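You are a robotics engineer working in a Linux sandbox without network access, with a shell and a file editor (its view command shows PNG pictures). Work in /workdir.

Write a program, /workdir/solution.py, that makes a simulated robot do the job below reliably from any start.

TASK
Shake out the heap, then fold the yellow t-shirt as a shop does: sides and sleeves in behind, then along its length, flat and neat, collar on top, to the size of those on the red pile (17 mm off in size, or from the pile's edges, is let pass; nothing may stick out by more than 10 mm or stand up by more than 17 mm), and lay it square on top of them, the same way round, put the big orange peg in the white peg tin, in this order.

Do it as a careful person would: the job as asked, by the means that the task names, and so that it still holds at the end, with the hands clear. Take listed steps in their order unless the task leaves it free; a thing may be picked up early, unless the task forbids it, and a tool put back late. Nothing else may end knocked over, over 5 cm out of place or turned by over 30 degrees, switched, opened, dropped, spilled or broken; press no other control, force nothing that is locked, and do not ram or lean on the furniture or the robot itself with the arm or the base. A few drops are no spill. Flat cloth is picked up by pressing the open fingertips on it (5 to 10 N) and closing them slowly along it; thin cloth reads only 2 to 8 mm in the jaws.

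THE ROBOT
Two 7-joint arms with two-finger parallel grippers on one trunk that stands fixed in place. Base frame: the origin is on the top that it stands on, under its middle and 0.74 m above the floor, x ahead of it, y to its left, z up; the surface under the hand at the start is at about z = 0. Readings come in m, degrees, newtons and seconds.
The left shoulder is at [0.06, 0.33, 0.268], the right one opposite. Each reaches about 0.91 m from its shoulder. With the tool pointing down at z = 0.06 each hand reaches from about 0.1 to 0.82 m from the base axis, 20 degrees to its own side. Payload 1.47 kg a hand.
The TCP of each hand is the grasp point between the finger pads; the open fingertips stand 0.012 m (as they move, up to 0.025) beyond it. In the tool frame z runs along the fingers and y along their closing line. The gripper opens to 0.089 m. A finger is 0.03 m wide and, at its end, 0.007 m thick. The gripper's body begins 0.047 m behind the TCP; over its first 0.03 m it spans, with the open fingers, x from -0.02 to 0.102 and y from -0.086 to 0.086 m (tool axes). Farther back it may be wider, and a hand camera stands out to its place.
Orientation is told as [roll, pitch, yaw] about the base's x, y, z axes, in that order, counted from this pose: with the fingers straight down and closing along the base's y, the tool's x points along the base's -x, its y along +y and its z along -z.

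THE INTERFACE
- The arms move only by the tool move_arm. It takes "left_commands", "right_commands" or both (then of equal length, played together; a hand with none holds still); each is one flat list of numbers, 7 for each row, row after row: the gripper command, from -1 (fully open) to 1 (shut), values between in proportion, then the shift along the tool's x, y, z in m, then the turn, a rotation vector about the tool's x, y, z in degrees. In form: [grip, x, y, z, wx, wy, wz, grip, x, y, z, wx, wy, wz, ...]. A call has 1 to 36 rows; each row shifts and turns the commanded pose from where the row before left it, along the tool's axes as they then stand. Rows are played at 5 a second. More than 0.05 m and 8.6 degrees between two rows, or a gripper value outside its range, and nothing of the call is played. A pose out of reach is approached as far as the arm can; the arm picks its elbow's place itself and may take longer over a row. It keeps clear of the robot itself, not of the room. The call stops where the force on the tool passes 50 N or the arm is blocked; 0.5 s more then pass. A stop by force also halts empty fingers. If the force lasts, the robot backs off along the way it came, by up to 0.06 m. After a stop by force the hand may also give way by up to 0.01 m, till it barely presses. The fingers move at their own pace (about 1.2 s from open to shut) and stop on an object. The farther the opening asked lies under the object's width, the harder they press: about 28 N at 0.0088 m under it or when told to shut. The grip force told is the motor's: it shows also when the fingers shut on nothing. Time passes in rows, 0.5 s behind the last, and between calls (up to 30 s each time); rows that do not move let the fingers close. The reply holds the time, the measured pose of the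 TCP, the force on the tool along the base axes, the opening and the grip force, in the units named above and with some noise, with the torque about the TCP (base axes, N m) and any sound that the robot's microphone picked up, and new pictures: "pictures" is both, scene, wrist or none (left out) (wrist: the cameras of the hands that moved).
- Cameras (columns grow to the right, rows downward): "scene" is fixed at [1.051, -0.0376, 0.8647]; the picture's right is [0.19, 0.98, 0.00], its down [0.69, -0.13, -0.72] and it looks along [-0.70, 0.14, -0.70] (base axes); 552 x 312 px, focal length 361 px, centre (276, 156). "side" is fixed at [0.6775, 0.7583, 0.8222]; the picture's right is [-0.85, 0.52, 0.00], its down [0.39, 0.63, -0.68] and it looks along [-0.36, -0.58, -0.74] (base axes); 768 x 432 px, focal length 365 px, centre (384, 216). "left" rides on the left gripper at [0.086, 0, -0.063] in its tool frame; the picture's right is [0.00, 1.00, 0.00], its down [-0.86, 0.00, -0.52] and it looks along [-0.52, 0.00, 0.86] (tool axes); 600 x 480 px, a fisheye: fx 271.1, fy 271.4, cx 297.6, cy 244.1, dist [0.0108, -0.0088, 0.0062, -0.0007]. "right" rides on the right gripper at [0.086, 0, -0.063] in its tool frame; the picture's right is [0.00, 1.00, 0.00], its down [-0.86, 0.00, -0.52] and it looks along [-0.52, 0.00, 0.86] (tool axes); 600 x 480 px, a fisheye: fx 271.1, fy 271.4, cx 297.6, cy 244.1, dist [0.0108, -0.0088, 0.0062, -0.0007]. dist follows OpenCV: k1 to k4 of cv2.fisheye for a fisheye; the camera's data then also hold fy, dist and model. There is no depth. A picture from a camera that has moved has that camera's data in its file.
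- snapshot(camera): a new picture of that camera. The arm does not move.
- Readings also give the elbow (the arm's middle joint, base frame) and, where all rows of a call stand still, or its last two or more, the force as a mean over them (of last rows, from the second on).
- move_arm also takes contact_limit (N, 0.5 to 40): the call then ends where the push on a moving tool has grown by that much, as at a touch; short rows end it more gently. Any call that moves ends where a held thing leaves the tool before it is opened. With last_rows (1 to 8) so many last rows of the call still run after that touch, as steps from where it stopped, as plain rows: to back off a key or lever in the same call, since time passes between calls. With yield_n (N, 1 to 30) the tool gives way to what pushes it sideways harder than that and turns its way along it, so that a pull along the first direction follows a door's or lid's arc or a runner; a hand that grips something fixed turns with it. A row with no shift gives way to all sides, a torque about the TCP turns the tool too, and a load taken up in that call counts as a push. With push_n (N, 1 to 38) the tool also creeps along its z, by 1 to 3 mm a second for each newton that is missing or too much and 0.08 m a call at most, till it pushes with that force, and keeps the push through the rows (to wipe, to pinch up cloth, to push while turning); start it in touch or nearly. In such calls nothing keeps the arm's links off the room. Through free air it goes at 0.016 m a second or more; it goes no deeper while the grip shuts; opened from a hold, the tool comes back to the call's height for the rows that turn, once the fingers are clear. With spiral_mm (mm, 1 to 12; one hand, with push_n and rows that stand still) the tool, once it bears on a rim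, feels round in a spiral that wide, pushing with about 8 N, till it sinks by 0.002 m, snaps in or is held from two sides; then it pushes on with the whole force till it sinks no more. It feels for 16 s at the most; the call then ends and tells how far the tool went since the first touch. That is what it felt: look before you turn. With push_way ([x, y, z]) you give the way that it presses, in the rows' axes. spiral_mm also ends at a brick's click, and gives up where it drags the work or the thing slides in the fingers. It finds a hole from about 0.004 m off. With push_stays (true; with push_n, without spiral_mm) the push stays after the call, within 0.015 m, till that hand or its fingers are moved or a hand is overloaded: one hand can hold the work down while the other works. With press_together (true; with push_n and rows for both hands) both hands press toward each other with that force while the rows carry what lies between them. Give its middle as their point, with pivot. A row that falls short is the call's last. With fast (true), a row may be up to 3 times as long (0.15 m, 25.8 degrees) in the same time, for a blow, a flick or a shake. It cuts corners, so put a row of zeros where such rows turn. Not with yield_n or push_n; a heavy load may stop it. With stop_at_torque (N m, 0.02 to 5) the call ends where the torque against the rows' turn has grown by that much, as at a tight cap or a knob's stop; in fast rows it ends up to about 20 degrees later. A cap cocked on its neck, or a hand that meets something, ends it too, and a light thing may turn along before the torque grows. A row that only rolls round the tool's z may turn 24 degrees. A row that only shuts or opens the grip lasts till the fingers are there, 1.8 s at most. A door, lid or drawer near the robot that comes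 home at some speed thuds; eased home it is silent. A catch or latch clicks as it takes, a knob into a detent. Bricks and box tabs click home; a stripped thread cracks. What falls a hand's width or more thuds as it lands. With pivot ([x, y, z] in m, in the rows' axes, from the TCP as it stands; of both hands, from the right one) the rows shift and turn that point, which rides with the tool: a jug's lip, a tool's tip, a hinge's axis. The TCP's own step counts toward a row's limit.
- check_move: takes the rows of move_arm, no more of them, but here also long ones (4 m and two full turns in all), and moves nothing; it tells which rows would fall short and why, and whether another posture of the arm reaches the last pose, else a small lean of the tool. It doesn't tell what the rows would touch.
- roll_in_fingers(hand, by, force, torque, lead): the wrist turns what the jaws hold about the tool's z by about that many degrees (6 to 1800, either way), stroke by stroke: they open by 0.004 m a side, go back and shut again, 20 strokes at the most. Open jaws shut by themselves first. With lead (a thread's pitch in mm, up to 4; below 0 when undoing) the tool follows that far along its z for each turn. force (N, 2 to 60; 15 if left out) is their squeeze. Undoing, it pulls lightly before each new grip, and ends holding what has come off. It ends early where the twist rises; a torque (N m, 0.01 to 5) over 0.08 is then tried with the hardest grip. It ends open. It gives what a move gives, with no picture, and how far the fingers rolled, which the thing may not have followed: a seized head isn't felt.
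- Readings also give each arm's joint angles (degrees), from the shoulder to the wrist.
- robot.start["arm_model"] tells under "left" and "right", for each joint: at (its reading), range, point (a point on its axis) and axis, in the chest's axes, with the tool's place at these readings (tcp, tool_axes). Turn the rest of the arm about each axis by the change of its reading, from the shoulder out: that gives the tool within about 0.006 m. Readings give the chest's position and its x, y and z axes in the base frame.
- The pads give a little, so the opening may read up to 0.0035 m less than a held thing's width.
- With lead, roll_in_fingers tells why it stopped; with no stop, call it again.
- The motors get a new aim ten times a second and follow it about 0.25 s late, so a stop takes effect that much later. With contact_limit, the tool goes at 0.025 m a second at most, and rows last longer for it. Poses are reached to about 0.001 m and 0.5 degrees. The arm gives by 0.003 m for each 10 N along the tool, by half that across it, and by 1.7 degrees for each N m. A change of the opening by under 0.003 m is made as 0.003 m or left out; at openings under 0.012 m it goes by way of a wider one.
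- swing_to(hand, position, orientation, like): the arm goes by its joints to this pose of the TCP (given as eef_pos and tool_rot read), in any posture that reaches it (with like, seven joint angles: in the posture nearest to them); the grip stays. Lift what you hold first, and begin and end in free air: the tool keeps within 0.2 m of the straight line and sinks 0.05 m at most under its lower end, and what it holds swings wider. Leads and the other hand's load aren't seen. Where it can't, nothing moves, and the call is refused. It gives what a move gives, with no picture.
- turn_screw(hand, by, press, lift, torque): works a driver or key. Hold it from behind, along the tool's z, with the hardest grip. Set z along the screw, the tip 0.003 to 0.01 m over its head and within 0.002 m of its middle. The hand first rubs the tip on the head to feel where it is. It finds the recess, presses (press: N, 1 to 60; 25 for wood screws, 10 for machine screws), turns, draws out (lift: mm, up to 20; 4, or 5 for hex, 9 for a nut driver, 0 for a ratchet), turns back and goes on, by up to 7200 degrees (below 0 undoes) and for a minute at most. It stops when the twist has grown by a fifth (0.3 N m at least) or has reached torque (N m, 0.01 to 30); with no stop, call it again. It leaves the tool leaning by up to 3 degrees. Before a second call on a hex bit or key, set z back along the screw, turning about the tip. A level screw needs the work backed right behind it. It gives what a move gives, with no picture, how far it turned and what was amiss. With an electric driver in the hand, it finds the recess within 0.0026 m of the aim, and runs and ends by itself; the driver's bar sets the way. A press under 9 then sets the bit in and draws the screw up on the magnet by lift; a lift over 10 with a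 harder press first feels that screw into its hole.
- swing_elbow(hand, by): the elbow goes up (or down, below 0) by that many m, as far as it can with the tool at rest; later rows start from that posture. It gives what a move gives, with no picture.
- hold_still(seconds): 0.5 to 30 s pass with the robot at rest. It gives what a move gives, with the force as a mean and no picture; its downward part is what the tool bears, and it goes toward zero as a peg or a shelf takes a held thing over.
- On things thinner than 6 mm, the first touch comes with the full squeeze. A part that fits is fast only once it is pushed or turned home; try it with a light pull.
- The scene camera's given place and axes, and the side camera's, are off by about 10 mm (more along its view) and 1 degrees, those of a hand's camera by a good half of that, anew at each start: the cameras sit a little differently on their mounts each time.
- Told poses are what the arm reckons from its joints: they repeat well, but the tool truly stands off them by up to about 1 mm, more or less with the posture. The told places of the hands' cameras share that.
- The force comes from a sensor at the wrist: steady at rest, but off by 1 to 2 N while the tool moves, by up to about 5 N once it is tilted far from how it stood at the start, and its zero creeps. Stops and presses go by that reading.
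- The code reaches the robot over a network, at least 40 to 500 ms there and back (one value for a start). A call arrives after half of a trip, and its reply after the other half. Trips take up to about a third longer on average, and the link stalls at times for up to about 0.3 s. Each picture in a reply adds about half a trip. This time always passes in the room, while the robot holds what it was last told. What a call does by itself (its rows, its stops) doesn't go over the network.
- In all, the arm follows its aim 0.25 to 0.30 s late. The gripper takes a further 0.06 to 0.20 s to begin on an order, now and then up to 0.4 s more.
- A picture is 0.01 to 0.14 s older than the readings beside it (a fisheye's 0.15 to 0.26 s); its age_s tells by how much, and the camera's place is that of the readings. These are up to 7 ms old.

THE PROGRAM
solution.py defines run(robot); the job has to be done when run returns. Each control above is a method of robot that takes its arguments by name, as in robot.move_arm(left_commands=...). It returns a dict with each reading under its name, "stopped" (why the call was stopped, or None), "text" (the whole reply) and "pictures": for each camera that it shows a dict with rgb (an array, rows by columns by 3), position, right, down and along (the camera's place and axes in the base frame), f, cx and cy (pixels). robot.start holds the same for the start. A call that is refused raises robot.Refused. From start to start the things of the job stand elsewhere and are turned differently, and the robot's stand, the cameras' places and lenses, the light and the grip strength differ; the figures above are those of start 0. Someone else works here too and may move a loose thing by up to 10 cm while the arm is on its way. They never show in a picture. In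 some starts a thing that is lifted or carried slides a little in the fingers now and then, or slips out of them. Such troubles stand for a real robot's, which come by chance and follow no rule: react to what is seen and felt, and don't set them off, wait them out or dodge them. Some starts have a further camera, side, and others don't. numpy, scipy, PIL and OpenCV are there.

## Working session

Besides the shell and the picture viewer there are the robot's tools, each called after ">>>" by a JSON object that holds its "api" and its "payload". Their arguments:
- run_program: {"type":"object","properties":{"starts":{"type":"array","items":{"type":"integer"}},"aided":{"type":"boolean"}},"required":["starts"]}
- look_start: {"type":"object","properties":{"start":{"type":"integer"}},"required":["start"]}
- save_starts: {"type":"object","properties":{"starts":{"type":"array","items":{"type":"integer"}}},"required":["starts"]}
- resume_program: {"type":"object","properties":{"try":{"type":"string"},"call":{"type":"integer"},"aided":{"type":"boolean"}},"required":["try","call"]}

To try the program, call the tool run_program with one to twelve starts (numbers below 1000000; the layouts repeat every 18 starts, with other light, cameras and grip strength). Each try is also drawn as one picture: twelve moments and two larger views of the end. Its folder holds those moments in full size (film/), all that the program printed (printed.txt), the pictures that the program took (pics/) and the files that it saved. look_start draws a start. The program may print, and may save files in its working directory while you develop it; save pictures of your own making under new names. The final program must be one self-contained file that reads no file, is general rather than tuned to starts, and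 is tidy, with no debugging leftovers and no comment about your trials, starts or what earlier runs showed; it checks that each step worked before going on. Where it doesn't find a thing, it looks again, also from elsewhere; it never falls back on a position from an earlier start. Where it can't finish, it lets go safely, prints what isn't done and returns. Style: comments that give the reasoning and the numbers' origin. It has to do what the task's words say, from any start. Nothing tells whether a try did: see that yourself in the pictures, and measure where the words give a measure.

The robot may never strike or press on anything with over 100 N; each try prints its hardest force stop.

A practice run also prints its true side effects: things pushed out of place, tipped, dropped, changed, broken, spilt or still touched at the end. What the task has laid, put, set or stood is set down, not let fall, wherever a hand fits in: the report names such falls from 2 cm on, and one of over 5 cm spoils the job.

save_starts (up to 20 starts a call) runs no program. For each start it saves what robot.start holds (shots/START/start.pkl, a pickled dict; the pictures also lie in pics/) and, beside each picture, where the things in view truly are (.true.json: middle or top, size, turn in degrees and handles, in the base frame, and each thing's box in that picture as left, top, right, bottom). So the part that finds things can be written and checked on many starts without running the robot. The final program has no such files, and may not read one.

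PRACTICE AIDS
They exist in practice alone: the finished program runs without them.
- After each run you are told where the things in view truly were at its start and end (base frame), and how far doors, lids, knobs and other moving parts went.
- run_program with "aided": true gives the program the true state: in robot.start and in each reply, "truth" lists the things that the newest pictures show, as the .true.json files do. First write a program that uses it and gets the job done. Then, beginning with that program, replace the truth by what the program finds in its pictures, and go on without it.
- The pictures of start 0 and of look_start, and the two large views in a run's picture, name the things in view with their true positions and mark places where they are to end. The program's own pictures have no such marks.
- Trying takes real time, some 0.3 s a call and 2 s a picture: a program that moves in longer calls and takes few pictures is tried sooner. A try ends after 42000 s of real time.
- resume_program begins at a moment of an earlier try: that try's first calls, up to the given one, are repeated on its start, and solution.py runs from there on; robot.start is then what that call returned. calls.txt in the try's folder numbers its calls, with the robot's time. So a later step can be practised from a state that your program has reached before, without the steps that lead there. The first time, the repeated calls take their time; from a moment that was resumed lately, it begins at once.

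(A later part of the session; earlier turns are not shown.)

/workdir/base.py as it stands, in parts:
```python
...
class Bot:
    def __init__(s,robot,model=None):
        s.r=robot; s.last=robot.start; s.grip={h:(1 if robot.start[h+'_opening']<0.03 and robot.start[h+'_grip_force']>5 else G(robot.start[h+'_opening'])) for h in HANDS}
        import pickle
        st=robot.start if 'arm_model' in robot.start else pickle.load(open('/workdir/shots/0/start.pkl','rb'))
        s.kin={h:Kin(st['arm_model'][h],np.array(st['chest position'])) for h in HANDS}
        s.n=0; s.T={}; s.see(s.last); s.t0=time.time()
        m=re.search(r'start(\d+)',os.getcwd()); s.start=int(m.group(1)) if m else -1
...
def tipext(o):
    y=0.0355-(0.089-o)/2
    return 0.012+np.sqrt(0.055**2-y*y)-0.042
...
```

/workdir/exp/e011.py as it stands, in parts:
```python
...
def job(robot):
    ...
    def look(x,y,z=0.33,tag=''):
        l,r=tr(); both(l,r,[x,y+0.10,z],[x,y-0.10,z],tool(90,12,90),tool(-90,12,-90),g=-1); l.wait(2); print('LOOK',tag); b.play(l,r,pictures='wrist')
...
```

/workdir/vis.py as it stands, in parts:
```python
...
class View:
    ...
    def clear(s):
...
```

View /workdir/view/a.png

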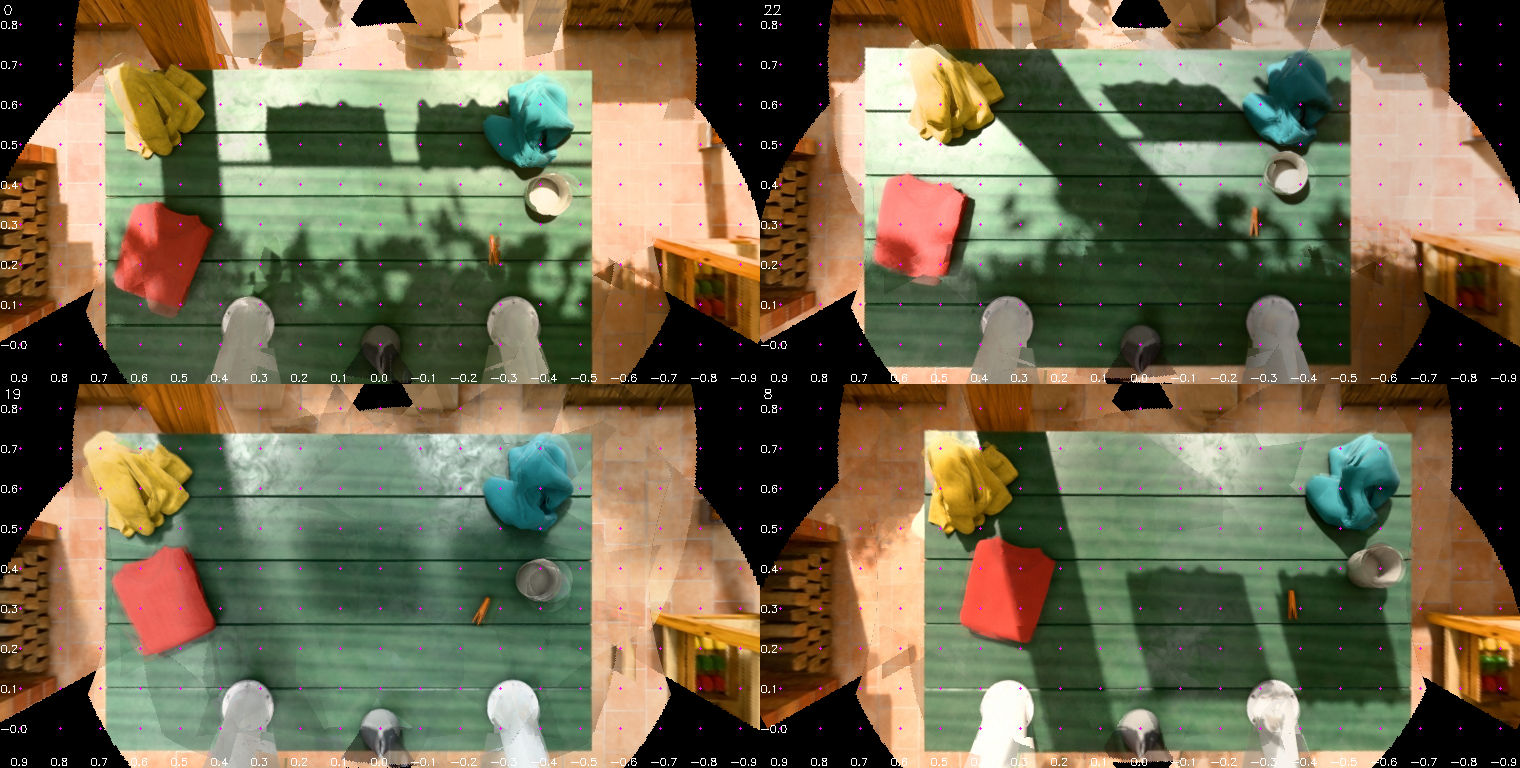

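View /workdir/view/b.png

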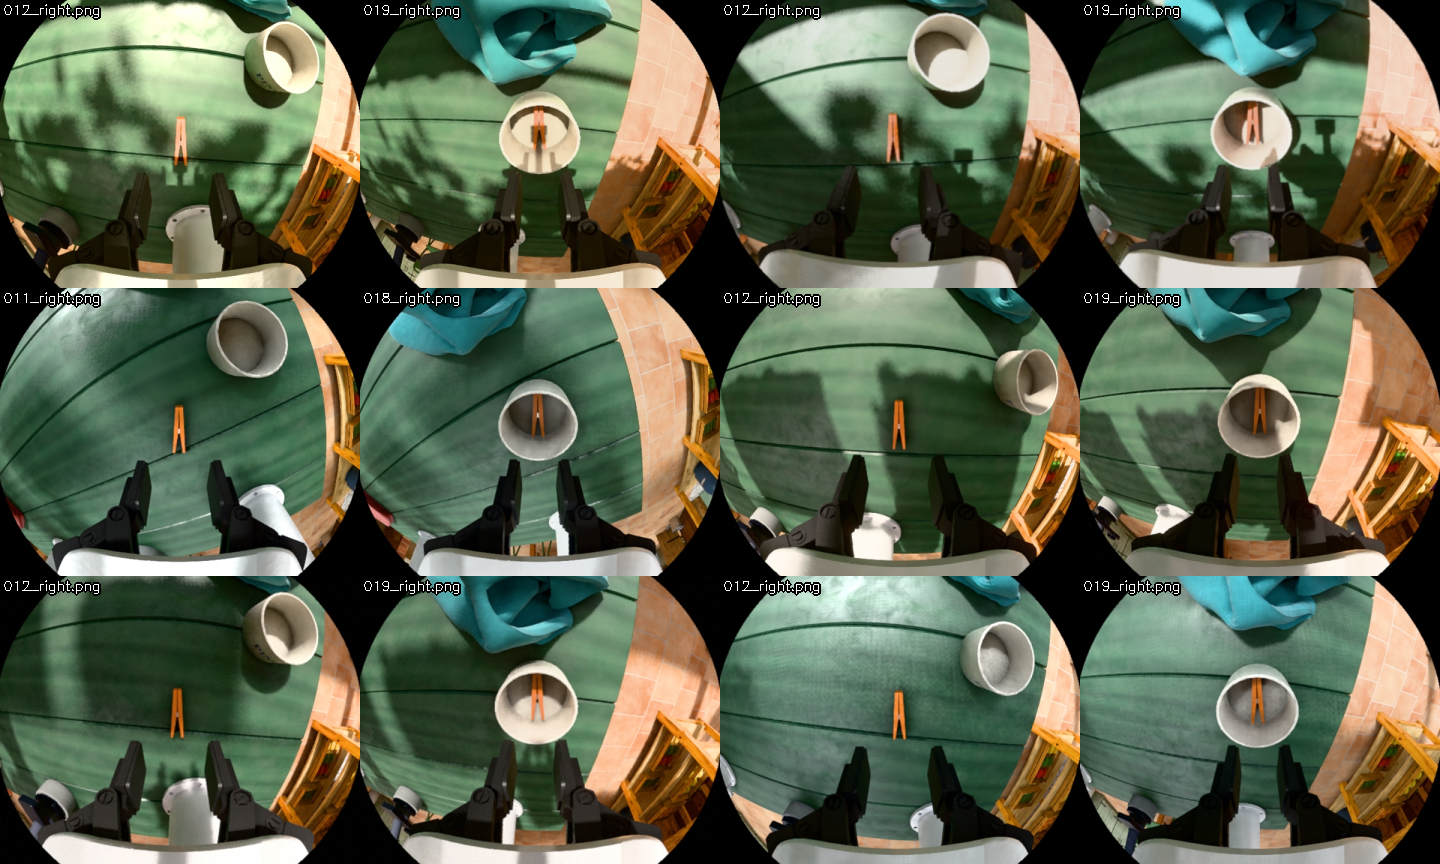

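```bash
mkdir -p /workdir/src && cd /workdir/src && cat > p1_motion.py <<'E'
"""Shake out a heaped t-shirt, fold it as a shop does, lay it on the red pile, put the peg in its tin.

Only the two hand cameras are used, since washing hangs in front of the fixed one. Lengths are in m and
angles in degrees, in the base frame, where the table top is z = 0.
"""
import cv2
import numpy as np
from scipy import ndimage
from scipy.spatial import cKDTree
from scipy.spatial.transform import Rotation

UP = np.array([0.0, 0.0, 1.0])
BOTH = ("left", "right")
SIDE = {"left": 1, "right": -1}
SIDES = np.array([1.0, -1.0])


class Setback(Exception):
    """A step did not come off. The hands let go, and the work goes on from a new look."""


def unit(v):
    return v / (np.linalg.norm(v, axis=-1, keepdims=True) + 1e-12)


def flat(v):
    """Points or directions of two or three numbers, laid into the table's plane."""
    v = np.asarray(v, float)
    return np.concatenate([v[..., :2], np.zeros(v.shape[:-1] + (1,))], axis=-1)


def heading(angle):
    angle = np.radians(angle)
    return np.stack([np.cos(angle), np.sin(angle), 0 * angle], axis=-1)


def azimuth(v):
    return np.degrees(np.arctan2(v[..., 1], v[..., 0]))


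def wrap(angle, period=360):
    return (angle + period / 2) % period - period / 2


def column(values):
    """One number for each hand, shaped so that it scales one vector for each hand."""
    return np.reshape(values, (-1, 1))


# ---------------------------------------------------------------------------------------------------------
# Moving. A pose is seven numbers: the place of the shut fingertips, the yaw (the azimuth of the hand's camera
# side), the lean (a level vector, as long as the angle by which the fingers point that way), and the gap.
# ---------------------------------------------------------------------------------------------------------

OPEN = 0.089          # the widest gap of the fingers
TIP = 0.0245          # shut fingertips stand this far beyond the TCP
WRIST = 0.27          # from the TCP back to the wrist, by the arm's model
WRIST_OFFSET = 0.076  # the model's sideways step from the wrist to the forearm
SPAN = (0.11, 0.638)  # from shoulder to forearm's end, a little inside what the elbow's range allows
WRIST_TURN = 160      # the last joint turns 170 degrees either way from the arm's azimuth; 10 are kept in hand
ROW_SHIFT, ROW_TURN = 0.049, 8.5
ROWS_A_CALL = 26
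SHOULDER = {hand: np.array([0.06, 0.33 * SIDE[hand], 0.268]) for hand in BOTH}
HAND_DOWN = np.diag([-1.0, 1.0, -1.0])  # the tool's axes at roll, pitch and yaw 0


def tip_rise(gap):
    """How much higher than shut ones the fingertips stand at this gap: they swing on links of 0.055 m."""
    return TIP + 0.030 - np.sqrt(0.055 ** 2 - (gap / 2 - 0.009) ** 2)


def tool_axes(yaw, lean):
    upright = np.column_stack([heading(yaw), np.cross(-UP, heading(yaw)), -UP])
    return Rotation.from_rotvec(np.cross(-UP, lean), degrees=True).as_matrix() @ upright


def tool_frame(hand, pose):
    """The TCP and the axes for a pose; the hand leans out or in as far as it must to reach it."""
    tip, lean = pose[:3], flat(pose[4:6])
    outward = unit(flat(tip - SHOULDER[hand]))
    for _ in range(100):
        axes = tool_axes(pose[3], lean)
        wrist = tip - (TIP + WRIST) * axes[:, 2] - SHOULDER[hand]
        along = wrist @ axes[:, 2]
        span = np.hypot(np.linalg.norm(wrist - along * axes[:, 2]) - WRIST_OFFSET, along)
        if SPAN[0] < span < SPAN[1]:
            break
        lean = lean + outward * (0.5 if span >= SPAN[1] else -0.5)
    return tip - TIP * axes[:, 2], axes


def row_between(old, new):
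    """The shift and the turn, in the old frame's axes, that lead from one tool frame to the next."""
    turn = Rotation.from_matrix(old[1].T @ new[1]).as_rotvec(degrees=True)
    return old[1].T @ (new[0] - old[0]), turn


def within_turn(hand, place, yaw):
    """The nearest yaw that the last joint can give at this place."""
    arm = azimuth(place - SHOULDER[hand])
    return np.clip(yaw, arm - WRIST_TURN, arm + WRIST_TURN)


def yaw_across(hand, place, closing, liked):
    """The yaw nearest to the liked one at which the fingers close along the given direction."""
    return within_turn(hand, place, liked + wrap(azimuth(closing) + 90 - liked, 180))


class Arms:
    """The robot with its newest readings."""

    def __init__(self, robot):
        self.robot = robot
        self.reading = dict(robot.start)
        self.gap = {hand: OPEN for hand in BOTH}

    def call(self, control, **arguments):
        try:
            reply = getattr(self.robot, control)(**arguments)
        except self.robot.Refused as refusal:
            self.reading.update(self.robot.hold_still(seconds=0.5))
            raise Setback(f"the robot refused a move: {refusal}") from refusal
        self.reading.update(reply)
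        return reply

    def frame(self, hand):
        axes = Rotation.from_euler("xyz", self.reading[hand + "_tool_rot"], degrees=True).as_matrix()
        return np.array(self.reading[hand + "_eef_pos"], float), axes @ HAND_DOWN

    def pose(self, hand):
        tcp, axes = self.frame(hand)
        tip = tcp + TIP * axes[:, 2]
        lean = unit(flat(axes[:, 2])) * np.degrees(np.arccos(np.clip(-axes[2, 2], -1, 1)))
        upright = Rotation.from_rotvec(np.cross(UP, lean), degrees=True).as_matrix() @ axes
        arm = azimuth(tip - SHOULDER[hand])
        return np.r_[tip, arm + wrap(azimuth(upright[:, 0]) - arm), lean[:2], self.gap[hand]]

    def opening(self, hand):
        return self.reading[hand + "_opening"]

    def swing(self, hand, at, yaw, lean):
        """Goes by the joints into the plain elbow-up posture, from which the yaw has its whole range."""
        tcp, axes = tool_frame(hand, np.r_[at, yaw, lean[:2]])
        arm = azimuth(tcp - SHOULDER[hand])
        like = [-SIDE[hand] * -arm, 0, 0, 120, 0, 70, SIDE[hand] * (yaw - arm)]
        self.call("swing_to", hand=hand, position=tcp.tolist(), like=[float(q) for q in like],
                  orientation=Rotation.from_matrix(axes @ HAND_DOWN).as_euler("xyz", degrees=True).tolist())

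    def move(self, *hands):
        return Move(self, hands)


class Move:
    """A path for one hand, or for two in step. Each argument is one value for all of them or one for each."""

    def __init__(self, arms, hands):
        self.arms, self.hands = arms, hands
        self.restart()

    def restart(self):
        self.poses = [np.array([self.arms.pose(hand) for hand in self.hands])]
        self.frames = [[self.arms.frame(hand) for hand in self.hands]]

    @property
    def tip(self):
        return self.poses[-1][:, :3]

    @property
    def yaw(self):
        return self.poses[-1][:, 3]

    def to(self, at=None, yaw=None, lean=None, gap=None, rows=1, step=ROW_SHIFT):
        """Goes straight to a pose, in as many rows as the limits of a row ask for."""
        start, goal = self.poses[-1].copy(), self.poses[-1].copy()
        if at is not None:
            goal[:, :3] = at
        if yaw is not None:
            goal[:, 3] = yaw
        if lean is not None:
            goal[:, 4:6] = lean[..., :2]
        if gap is not None:
            start[:, 6] = goal[:, 6] = gap
        far = max(np.linalg.norm((goal - start)[:, :3], axis=1).max() / step,
                  np.abs(goal - start)[:, 3].max() / ROW_TURN)
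        least = max(rows, int(np.ceil(far)))
        for rows in range(least, least + 40):
            poses = np.linspace(start, goal, rows + 1)[1:]
            frames = [[tool_frame(hand, pose) for hand, pose in zip(self.hands, row)] for row in poses]
            steps = [row_between(old, new) for before, after in zip([self.frames[-1]] + frames, frames)
                     for old, new in zip(before, after)]
            if all(np.linalg.norm(shift) <= max(step, ROW_SHIFT) and np.linalg.norm(turn) <= ROW_TURN
                   for shift, turn in steps):
                self.poses += list(poses)
                self.frames += frames
                return self
        raise Setback("a place is out of reach")

    def by(self, shift, **options):
        return self.to(self.tip + shift, **options)

    def wait(self, rows=1):
        return self.to(rows=rows)

    def play(self, pictures="none", **options):
        """Plays the rows so far and returns the last reply; the path then goes on from where the hands are."""
        count = len(self.poses) - 1
        for part in np.array_split(np.arange(count), -(-count // ROWS_A_CALL)):
            commands = {}
            for k, hand in enumerate(self.hands):
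                rows = [np.r_[(1 - 2 * self.poses[i + 1][k, 6] / OPEN,
                               *row_between(self.frames[i][k], self.frames[i + 1][k]))] for i in part]
                commands[hand + "_commands"] = np.concatenate(rows).tolist()
                self.arms.gap[hand] = self.poses[part[-1] + 1][k, 6]
            reply = self.arms.call("move_arm", pictures=pictures if part[-1] == count - 1 else "none",
                                   **commands, **options)
            if reply["stopped"] and "contact_limit" in options:
                break
            short = max(np.linalg.norm(self.arms.frame(hand)[0] - frame[0])
                        for hand, frame in zip(self.hands, self.frames[part[-1] + 1]))
            if reply["stopped"] or short > 0.02:
                raise Setback(reply["stopped"] or "a hand fell short of its place")
        self.restart()
        return reply

    def pinch(self, edge, inward, yaw, inside=0.024, above=0.06, floor=0.0):
        """Takes a cloth's edge, one finger pressing it down at `inside` from the edge, the other beside it.

        The tips go to the floor's height, so the cloth under the inner one makes the 5 to 10 N. The hand
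        moves inward while it shuts: that finger stays put, and the outer one pushes the edge up against it.
        """
        gap = inside + 0.012
        middle = flat(edge) + inward * (inside - gap / 2) + UP * floor
        self.to(middle + UP * above, yaw, 0 * UP, gap).to(middle + UP * 0.016)
        self.to(middle - UP * tip_rise(gap)).wait()
        rows = round(gap / 0.012)
        for k in range(rows):
            lower = tip_rise(max(0.02, gap * (1 - k / rows)))
            self.to(middle + inward * 0.4 * gap * (k + 1) / rows - UP * lower, gap=0)
        return self.wait()

    def fold_over(self, end, lean=0):
        """Carries pinched cloth over to `end` on a tent-shaped way, on which the flap never pulls at its fold."""
        start = self.tip.copy()
        half = np.linalg.norm(flat(end - start), axis=1, keepdims=True) / 2
        rows = max(6, int(np.ceil(half.max() / 0.013)))
        for k in np.arange(1, rows + 1) / rows:
            s = (k + (1 - np.cos(np.pi * k)) / 2) / 2
            height = half * (0.375 * np.sqrt(max(0, 1 - (2 * s - 1) ** 2)) + 0.45 * (1 - abs(2 * s - 1)))
            self.to(start + (end - start) * s + UP * (height + 0.004 * (k < 1)),
                    lean=unit(flat(start - end)) * lean * k)
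        return self

    def release(self, way, gap=0.03):
        """Opens, and strokes the bit that stood between the fingers flat along `way` before it rises."""
        self.to(gap=gap).by(way * 0.012 + UP * 0.003).by(way * 0.012 + UP * 0.008)
        return self.by(way * 0.006 + UP * 0.02).by(UP * 0.045)

    def check_hold(self):
        """Shut fingers read 0 when empty and at least 2 mm on cloth."""
        for hand in self.hands:
            if self.arms.opening(hand) < 0.001:
                raise Setback(f"the {hand} hand holds nothing")
        return self

E
cat > p2_vision.py <<'E'

# ---------------------------------------------------------------------------------------------------------
# Seeing. Pictures are redrawn as maps of a level plane. What lies at that height is at the same place in all
# of them and what stands above it is not, so the part that all maps agree on is a thing's outline there.
# ---------------------------------------------------------------------------------------------------------

CAMERA_AT = np.array([0.086, 0.0, -0.063])  # the hand camera's place and axes in the tool frame
CAMERA_AXES = np.array([[0, 1, 0], [-0.856, 0, -0.517], [-0.517, 0, 0.856]]).T


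class Grid:
    """A map of the table around a centre, with +x up and +y to the left."""

    def __init__(self, centre, half, cell):
        self.cell, self.corner = cell, np.asarray(centre[:2], float) + half
        self.shape = tuple(int(2 * h / cell) for h in np.broadcast_to(half, 2))

    def points(self, z):
        rows, columns = np.indices(self.shape, dtype=np.float32)
        x, y = self.corner[0] - self.cell * rows, self.corner[1] - self.cell * columns
        return np.stack([x, y, 0 * x + z], axis=-1).astype(np.float32)

    def places(self, pixels):
        return flat(self.corner - self.cell * np.asarray(pixels, float)[..., ::-1])

    def pixels(self, places):
        return ((self.corner - places[..., :2]) / self.cell)[..., ::-1]


class View:
    """A hand camera's picture; `mount` is the shift and the turn by which the camera sits off its told place."""

    def __init__(self, picture, opening, mount):
        self.picture, self.opening = picture, opening
        told = np.array([picture["right"], picture["down"], picture["along"]], float).T
        self.at = np.array(picture["position"], float) + told @ mount[:3]
        self.axes = told @ Rotation.from_rotvec(mount[3:]).as_matrix()
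        # Usable is the lens's circle above the gripper's body, less the two fingers and their links.
        self.clear = np.zeros(picture["rgb"].shape[:2], np.uint8)
        cv2.circle(self.clear, (int(picture["cx"]), int(picture["cy"])), 285, 1, -1)
        self.clear[405:] = 0
        end = TIP + 0.006 - tip_rise(opening)
        finger = ((-0.008, end), (0.014, end), (-0.008, -0.035), (0.04, -0.035), (0.06, -0.06))
        for side in SIDES:
            box = np.array([(x, side * (opening / 2 + y), z) for x in (-0.022, 0.022) for y, z in finger])
            shape = self.lens((box - CAMERA_AT) @ CAMERA_AXES).astype(np.int32)
            cv2.fillConvexPoly(self.clear, cv2.convexHull(shape), 0)

    def lens(self, rays):
        """OpenCV's fisheye model; rays more than 80 degrees off the axis go outside the picture."""
        picture, k = self.picture, self.picture["dist"]
        radius = np.hypot(rays[..., 0], rays[..., 1]) + 1e-9
        angle = np.arctan2(radius, rays[..., 2])
        bent = angle * np.polyval([k[3], k[2], k[1], k[0], 1], angle ** 2)
        scale = np.where(angle < 1.4, bent, 10) / radius
        return np.stack([picture["cx"] + picture["f"] * rays[..., 0] * scale,
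                         picture["cy"] + picture["fy"] * rays[..., 1] * scale], axis=-1).astype(np.float32)

    def onto(self, grid, z):
        """The map of the plane at height z, and where it is seen no flatter than about 25 degrees."""
        rays = grid.points(z) - self.at.astype(np.float32)
        pixels = self.lens(rays @ self.axes.astype(np.float32))
        seen = cv2.remap(self.clear, pixels, None, cv2.INTER_NEAREST) > 0
        seen &= np.linalg.norm(rays, axis=-1) < 2.3 * (self.at[2] - z)
        return cv2.remap(self.picture["rgb"], pixels, None, cv2.INTER_LINEAR), seen


def hue_saturation(rgb):
    colour = cv2.cvtColor(cv2.GaussianBlur(rgb, (0, 0), 0.7).astype(np.float32) / 255, cv2.COLOR_RGB2HSV)
    return colour[..., 0], colour[..., 1]


# The limits of the hues lie midway between neighbours: pile 0 to 11, peg 12 to 30, shirt 38 to 48, table 87
# to 159. Sunlight bleaches the shirt to a saturation of 0.2, and then shifts its hue toward the peg's.
def yellow(hue, saturation):
    return (hue > np.where(saturation > 0.5, 31, 27)) & (hue < 66) & (saturation > 0.15)


def green(hue, saturation):
    return (hue > 70) & (hue < 170) & (saturation > 0.04)


def red(hue, saturation):
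    return ((hue < 15) | (hue > 335)) & (saturation > 0.3)


def orange(hue, saturation):
    return (hue > 8) & (hue < 36) & (saturation > 0.38)


def pale(hue, saturation):
    return (saturation < 0.12) | ((saturation < 0.33) & (hue < 80))


def not_table(hue, saturation):
    return ((hue < 28) | (hue > 172)) & (saturation > 0.4)


def morph(mask, operation, radius):
    kernel = cv2.getStructuringElement(cv2.MORPH_ELLIPSE, (2 * radius + 1, 2 * radius + 1))
    return cv2.morphologyEx(mask.astype(np.uint8), operation, kernel) > 0


def agreement(views, grid, z, colour):
    """For each cell, the share of the views that show it in this colour, among those that see it."""
    votes, voters = np.zeros(grid.shape), np.zeros(grid.shape)
    for view in views:
        rgb, seen = view.onto(grid, z)
        votes += colour(*hue_saturation(rgb)) & seen
        voters += seen
    return votes / np.maximum(voters, 1)


def camera_mount(views, centre):
    """How a camera sits on its mount: the correction at which the table's grain matches in all its views.

    The told place is some 5 mm and 0.5 degrees off, which would cost up to 10 mm on the table. This is a
    Gauss-Newton fit from coarse to fine, on maps freed of shading, held near the told place by a weak prior.
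    """
    grid = Grid(centre, np.array([0.30, 0.36]), 0.002)
    prior = 20 * np.diag([0.006 ** -2] * 3 + [0.01 ** -2] * 3)
    mount = np.zeros(6)
    for blur, stride in ((4, 3), (4, 3), (2.5, 2), (1.5, 2), (1, 1)):
        maps = []
        for view in (View(told.picture, told.opening, mount) for told in views):
            rgb, seen = view.onto(grid, 0.0)
            seen &= morph(morph(green(*hue_saturation(rgb)), cv2.MORPH_CLOSE, 3), cv2.MORPH_ERODE, 3)
            weight = seen.astype(np.float32)

            def smooth(image, sigma):
                return (cv2.GaussianBlur(image * weight, (0, 0), sigma)
                        / (cv2.GaussianBlur(weight, (0, 0), sigma) + 1e-6))

            grain = np.log(rgb[..., 1].astype(np.float32) + 12)
            grain = smooth(grain, blur) - smooth(grain, 2.5 * blur)
            grain /= np.sqrt(smooth(grain ** 2, 5 * blur) + 1e-4)
            some = np.s_[::stride, ::stride]
            dx, dy = (-slope[some] / grid.cell for slope in np.gradient(grain))
            rays = grid.points(0.0)[some] - view.at
            normal = np.stack([dx, dy, -(dx * rays[..., 0] + dy * rays[..., 1]) / rays[..., 2]], axis=-1)
            effect = np.concatenate([normal @ view.axes, np.cross(rays, normal) @ view.axes], axis=-1)
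            maps.append((grain[some], morph(seen, cv2.MORPH_ERODE, int(blur) + 1)[some], effect))
        pairs = [(a, b, a[1] & b[1]) for i, a in enumerate(maps) for b in maps[:i]]
        effects = np.concatenate([a[2][both] - b[2][both] for a, b, both in pairs])
        errors = np.concatenate([a[0][both] - b[0][both] for a, b, both in pairs])
        weighted = effects.T / (1 + (errors / 0.8) ** 2)
        mount = mount + np.linalg.solve(weighted @ effects + prior, 1.5 * weighted @ errors - prior @ mount)
    return mount


def polyline(corners, spacing):
    """Evenly spaced points along the straight pieces between the corners."""
    corners = np.asarray(corners, float)
    length = np.r_[0, np.cumsum(np.linalg.norm(np.diff(corners, axis=0), axis=1))]
    steps = np.linspace(0, length[-1], max(2, round(length[-1] / spacing) + 1))
    return np.column_stack([np.interp(steps, length, values) for values in corners.T])


class Outline:
    """The edge of a patch on a map, as points 2 mm apart that run anticlockwise."""

    SPACING = 0.002

    def __init__(self, contour, grid):
        points = grid.places(contour[:, 0])
        points = ndimage.gaussian_filter1d(points, 1.5, axis=0, mode="wrap")
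        points = polyline(np.vstack([points, points[:1]]), self.SPACING)[:-1]
        slices = np.cross(points, np.roll(points, -1, axis=0))[:, 2] / 2
        self.centre = slices @ (points + np.roll(points, -1, axis=0)) / 3 / slices.sum()
        self.area = abs(slices.sum())
        self.points = points if slices.sum() > 0 else points[::-1]
        self.normals = unit(np.cross(np.roll(self.points, -3, axis=0) - np.roll(self.points, 3, axis=0), UP))
        self.tree = cKDTree(self.points)

    def distance(self, places):
        return self.tree.query(places)[0]

    def corners(self, leg=0.03):
        """The outward corners as (place, inward direction, turn), judged over legs of this length."""
        k = round(leg / self.SPACING)
        before = unit(self.points - np.roll(self.points, k, axis=0))
        after = unit(np.roll(self.points, -k, axis=0) - self.points)
        turn = wrap(azimuth(after) - azimuth(before))
        peaks = (turn > 45) & (turn == ndimage.maximum_filter1d(turn, 2 * k + 1, mode="wrap"))
        return [(self.points[i], unit(after[i] - before[i]), turn[i]) for i in np.flatnonzero(peaks)]

    def farthest_corner(self, way):
        """The corner that lies farthest along `way`; a right angle counts for 2 cm more than a blunt one."""
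        corners = self.corners() or [(p, unit(self.centre - p), 45) for p in self.points]
        return max(corners, key=lambda corner: corner[0] @ way + 0.02 * min(corner[2], 90) / 45)[:2]

    def box(self):
        """The smallest rectangle round it, as its centre, its long axis, its length and its width."""
        corners = flat(cv2.boxPoints(cv2.minAreaRect(self.points[:, :2].astype(np.float32))))
        short, long = sorted([corners[1] - corners[0], corners[2] - corners[1]], key=np.linalg.norm)
        return corners.mean(axis=0), unit(long), np.linalg.norm(long), np.linalg.norm(short)

    def fit(self, model, frame):
        """Slides a frame till the model's (u, v) points lie on the outline; returns it and their misses."""
        for _ in range(15):
            places = frame.place(*model.T)
            miss, nearest = self.tree.query(places)
            normals, pivot = self.normals[nearest], places.mean(axis=0)
            effects = np.column_stack([normals[:, :2], np.cross(places - pivot, normals)[:, 2]])
            weighted = effects.T / (1 + (miss / 0.005) ** 2)
            errors = np.sum((self.points[nearest] - places) * normals, axis=1)
            change = np.linalg.solve(weighted @ effects + np.diag([0.1, 0.1, 0.001]), weighted @ errors)
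            turn = Rotation.from_rotvec(UP * change[2])
            frame = Frame(pivot + turn.apply(frame.origin - pivot) + flat(change), turn.apply(frame.down))
        return frame, self.distance(frame.place(*model.T))


def outlines(mask, grid, least_area):
    """The patches of a mask, largest first."""
    contours, _ = cv2.findContours(mask.astype(np.uint8), cv2.RETR_EXTERNAL, cv2.CHAIN_APPROX_NONE)
    found = [Outline(c, grid) for c in contours if cv2.contourArea(c) * grid.cell ** 2 > least_area]
    return sorted(found, key=lambda outline: -outline.area)


class Frame:
    """A shirt's own measures: v runs from the collar's points down its length, u across it."""

    def __init__(self, origin, down):
        self.origin, self.down = flat(origin), unit(flat(down))
        self.across = np.cross(self.down, UP)

    def place(self, u, v):
        return self.origin + np.multiply.outer(u, self.across) + np.multiply.outer(v, self.down)

    def measures(self, places):
        return (places - self.origin) @ self.across, (places - self.origin) @ self.down


class Table:
    """The top's outline: the hull of the green planks, which also spans their sunlit and covered parts."""

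    def __init__(self, views):
        grid = Grid([0.4, 0.0], np.array([0.55, 1.1]), 0.004)
        planks = morph(agreement(views, grid, 0.0, green) > 0.6, cv2.MORPH_CLOSE, 3)
        found = outlines(morph(planks, cv2.MORPH_OPEN, 2), grid, 0.2)
        if not found:
            raise Setback("the table is not in sight")
        self.corners = flat(cv2.boxPoints(cv2.minAreaRect(found[0].points[:, :2].astype(np.float32))))
        self.far_edge = np.sort(self.corners[:, 0])[2]

    def patches(self, views, grid, z, colour, least_area, share=0.85, beyond=0.0):
        """The outlines of one colour at height z, leaving out the floor and the wood past the table's edge."""
        top = np.zeros(grid.shape, np.uint8)
        corners = self.corners + np.sign(self.corners - self.corners.mean(axis=0)) * beyond
        cv2.fillConvexPoly(top, grid.pixels(corners).round().astype(np.int32), 1)
        mask = (agreement(views, grid, z, colour) > share) & (top > 0)
        return outlines(morph(morph(mask, cv2.MORPH_CLOSE, 2), cv2.MORPH_OPEN, 1), grid, least_area)


# The t-shirt as it lies flat: its length, the width of its hem, and its top edge from shoulder to shoulder.
SHIRT_LENGTH, HEM_WIDTH = 0.385, 0.335
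SHOULDERS = polyline([(-0.135, 0.047), (-0.051, 0), (-0.028, 0.011), (0, 0.014),
                      (0.028, 0.011), (0.051, 0), (0.135, 0.047)], 0.005)
PILE_TOP = 0.042  # two folded shirts of 21 mm
TIN_RADIUS, TIN_HEIGHT = 0.045, 0.06
PEG_LENGTH, PEG_HEIGHT = 0.068, 0.016


def find_hem(outline):
    """The hem's corners, left one first, and the way up the shirt; None if no edge passes for the hem.

    No other edge of the shirt is a third of a metre long with a straight side square to it at both ends.
    """
    best, least = None, 0.016
    corners = [corner[0] for corner in outline.corners()]
    for a in corners:
        for b in corners:
            inward = np.cross(UP, unit(b - a))
            if not 0.8 < np.linalg.norm(b - a) / HEM_WIDTH < 1.12 or (outline.centre - a) @ inward < 0.06:
                continue
            edges = ((a, b), (a, a + 0.12 * inward), (b, b + 0.12 * inward))
            miss = max(outline.distance(polyline(edge, 0.005)).mean() for edge in edges)
            if miss < least:
                best, least = (np.array(sorted([a, b], key=lambda p: -p[1])), inward), miss
    return best


def find_flat_shirt(outline, hem):
    """The shirt's frame if it lies flat: collar and shoulders whole, square to the hem and at full length."""
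    corners, inward = hem
    middle = corners.mean(axis=0)
    top, miss = outline.fit(SHOULDERS, Frame(middle + inward * SHIRT_LENGTH, -inward))
    shirt = Frame(top.origin, middle - top.origin)
    skew = max(abs(wrap(azimuth(way) - azimuth(shirt.down))) for way in (top.down, -inward))
    whole = (abs(np.linalg.norm(middle - top.origin) - SHIRT_LENGTH) < 0.02
             and np.linalg.norm(corners[0] - corners[1]) > HEM_WIDTH - 0.03)
    return shirt if whole and skew < 7 and miss.mean() < 0.004 and miss.max() < 0.015 else None


class Packet:
    """A folded shirt: its frame with the origin amid the collar end, its size and its middle."""

    def __init__(self, outline, down=None):
        centre, axis, length, _ = outline.box()
        if down is None:
            # The shoulders slope, so the collar end is the one whose corners leave more of the box empty.
            u, v = Frame(centre, axis).measures(outline.points)
            fullness = [sum(np.max(end * v + side * u) for side in SIDES) for end in SIDES]
            down = axis * np.sign(fullness[0] - fullness[1])
        if abs(axis @ down) < 0.7:
            axis = np.cross(axis, UP)
        frame = Frame(centre, axis * np.sign(axis @ down))
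        # The two long sides give a finer direction than the box, which any one bump tilts.
        for _ in range(2):
            u, v = frame.measures(outline.points)
            sides = [(side * u > 0.04) & (np.abs(v - 0.01) < 0.07) for side in SIDES]
            if min(side.sum() for side in sides) < 5:
                raise Setback("what should be a folded shirt has no straight sides")
            slope, middle = np.mean([np.polyfit(v[side], u[side], 1) for side in sides], axis=0)
            frame = Frame(frame.place(middle, 0), frame.down + slope * frame.across)
        u, v = frame.measures(outline.points)
        self.outline, self.frame = outline, Frame(frame.place(0, v.min()), frame.down)
        self.width = np.median(u[sides[0]]) - np.median(u[sides[1]])
        end = v[(v > 0) & (np.abs(u) < 0.07)]
        self.length = np.median(end) - v.min()
        self.centre = self.frame.place(0, self.length / 2)
        self.sticks_out = max(np.abs(u).max() - self.width / 2, v.max() - np.median(end))


def find_tin(views, grid, table):
    """The tin's middle, where a pale disc ends in a bright rim at the tin's height; None if there is none."""
    reach = int((TIN_RADIUS + 0.012) / grid.cell)
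    radius = np.hypot(*np.mgrid[-reach:reach + 1, -reach:reach + 1]) * grid.cell - TIN_RADIUS

    def mean_over(image, low, high):
        ring = ((radius > low) & (radius <= high)).astype(np.float32)
        return cv2.filter2D(image.astype(np.float32), -1, ring / ring.sum())

    rim, voters = np.zeros(grid.shape), np.zeros(grid.shape)
    for view in views:
        rgb, seen = view.onto(grid, TIN_HEIGHT)
        # White differs most from the green planks in red.
        brightness = np.log(rgb[..., 0] + 20.0)
        whole = mean_over(seen, -1, 0.006) > 0.97
        rim += whole * (mean_over(brightness, -0.004, 0) - mean_over(brightness, 0.001, 0.006))
        voters += whole
    disc = mean_over(agreement(views, grid, TIN_HEIGHT, pale), -1, -0.002)
    # The arms' own feet, which are white and round too, stand behind x = 0.15.
    points = grid.points(0.0)
    on_table = ((points[..., :2] > table.corners.min(axis=0)[:2] + 0.03)
                & (points[..., :2] < table.corners.max(axis=0)[:2] - 0.03)).all(axis=-1) & (points[..., 0] > 0.17)
    score = rim / np.maximum(voters, 1) * (disc > 0.6) * on_table
    best = np.unravel_index(score.argmax(), grid.shape)
    return grid.places(best[::-1]) if score[best] > 0.15 else None


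def find_peg(views, grid, table):
    """The peg's middle and long axis; None if nothing orange has its size."""
    for outline in table.patches(views, grid, PEG_HEIGHT * 0.75, orange, 0.0003, share=0.6, beyond=-0.008):
        centre, axis, length, width = outline.box()
        if abs(length - PEG_LENGTH) < 0.02 and 0.009 < width < 0.034:
            return centre, axis
    return None

E
cat p1_motion.py p2_vision.py > /workdir/job.py; cd /workdir; python -c "
import job,pickle,numpy as np
st=pickle.load(open('shots/0/start.pkl','rb'))
for h in job.BOTH: print(h,np.round(st['arm_model'][h]['axis'],2).tolist(),st['arm_model'][h]['range'])
print([round(float(job.tip_rise(g)),4) for g in (0,0.018,0.036,0.06,0.089)])
import base; print([round(0.0245-base.tipext(g),4) for g in (0,0.018,0.036,0.06,0.089)])
"; head -12 runs/011_start0/log.txt | cut -c1-200
```

```text
left [[0.0, 0.0, -1.0], [0.91, 0.42, 0.0], [0.31, -0.66, -0.68], [0.55, 0.71, -0.44], [-0.8, 0.6, -0.04], [0.6, 0.8, -0.0], [0.0, 0.0, 1.0]] [[-175.0, 175.0], [-116.0, 118.0], [-175.0, 175.0], [-3.0, 181.0], [-175.0, 175.0], [-95.0, 178.0], [-175.0, 175.0]]
right [[0.0, 0.0, 1.0], [-0.59, 0.81, 0.0], [-0.12, -0.09, 0.99], [-0.65, 0.76, -0.01], [0.73, 0.61, -0.3], [-0.64, 0.77, 0.0], [-0.0, -0.0, -1.0]] [[-175.0, 175.0], [-116.0, 118.0], [-175.0, 175.0], [-3.0, 181.0], [-175.0, 175.0], [-95.0, 178.0], [-175.0, 175.0]]
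[0.0002, -0.0005, 0.0002, 0.0037, 0.0125]
[np.float64(0.0002), np.float64(-0.0005), np.float64(0.0002), np.float64(0.0037), np.float64(0.0125)]
VAR cuff F3 0
  swing right [ -4. -28.  13. 129.   1.  86. 148.] 0.0
#1 swing_to t=6.5 (+6.5) real 13 
      r [0.3597, -0.2803, 0.3002] [0.2, 9.9, 40.1] F [0.2, -0.1, 0.0] o 0.0889 q [-5, -28, 14, 129, 1, 86, 147]
  swing left [ -4. -28.  13. 129.   1.  86. 148.] 0.0
#2 swing_to t=13.2 (+6.7) real 14 
      l [0.3596, 0.2797, 0.3001] [0.1, 10.3, -40.3] F [-0.3, -0.1, 0.2] o 0.0889 q [-5, -28, 14, 129, 1, 86, 147]
#3 move_arm t=14.6 (+1.4) real 7 
      l [0.3604, 0.2798, 0.2998] [-0.1, 9.6, -39.8] F [-0.3, -0.3, 0.2] o 0.0889 q [-5, -28, 14, 129, 2, 86, 147]
      r [0.3598, -0.2792, 0.2999] [-0.1, 10.3, 40.1] F [0.0, -0.1, 0.0] o 0.0889 q [-5, -28, 15, 129, 1, 86, 147]
      Y corners [[0.634, 0.43, 0.008], [0.676, 0.51, 0.002], [0.489, 0.631, 0.004], [0.466, 0.579, 0.004]] 
      Y own [[0.494, 0.527, 0.001], [0.565, 0.544, 0.001], [0.633, 0.45, 0.001], [0.508, 0.611, 0.001]] neck [0.658, 0.529, 0.005] c [0.572, 0.541, 0.032] top 0.111 open 0.2
```

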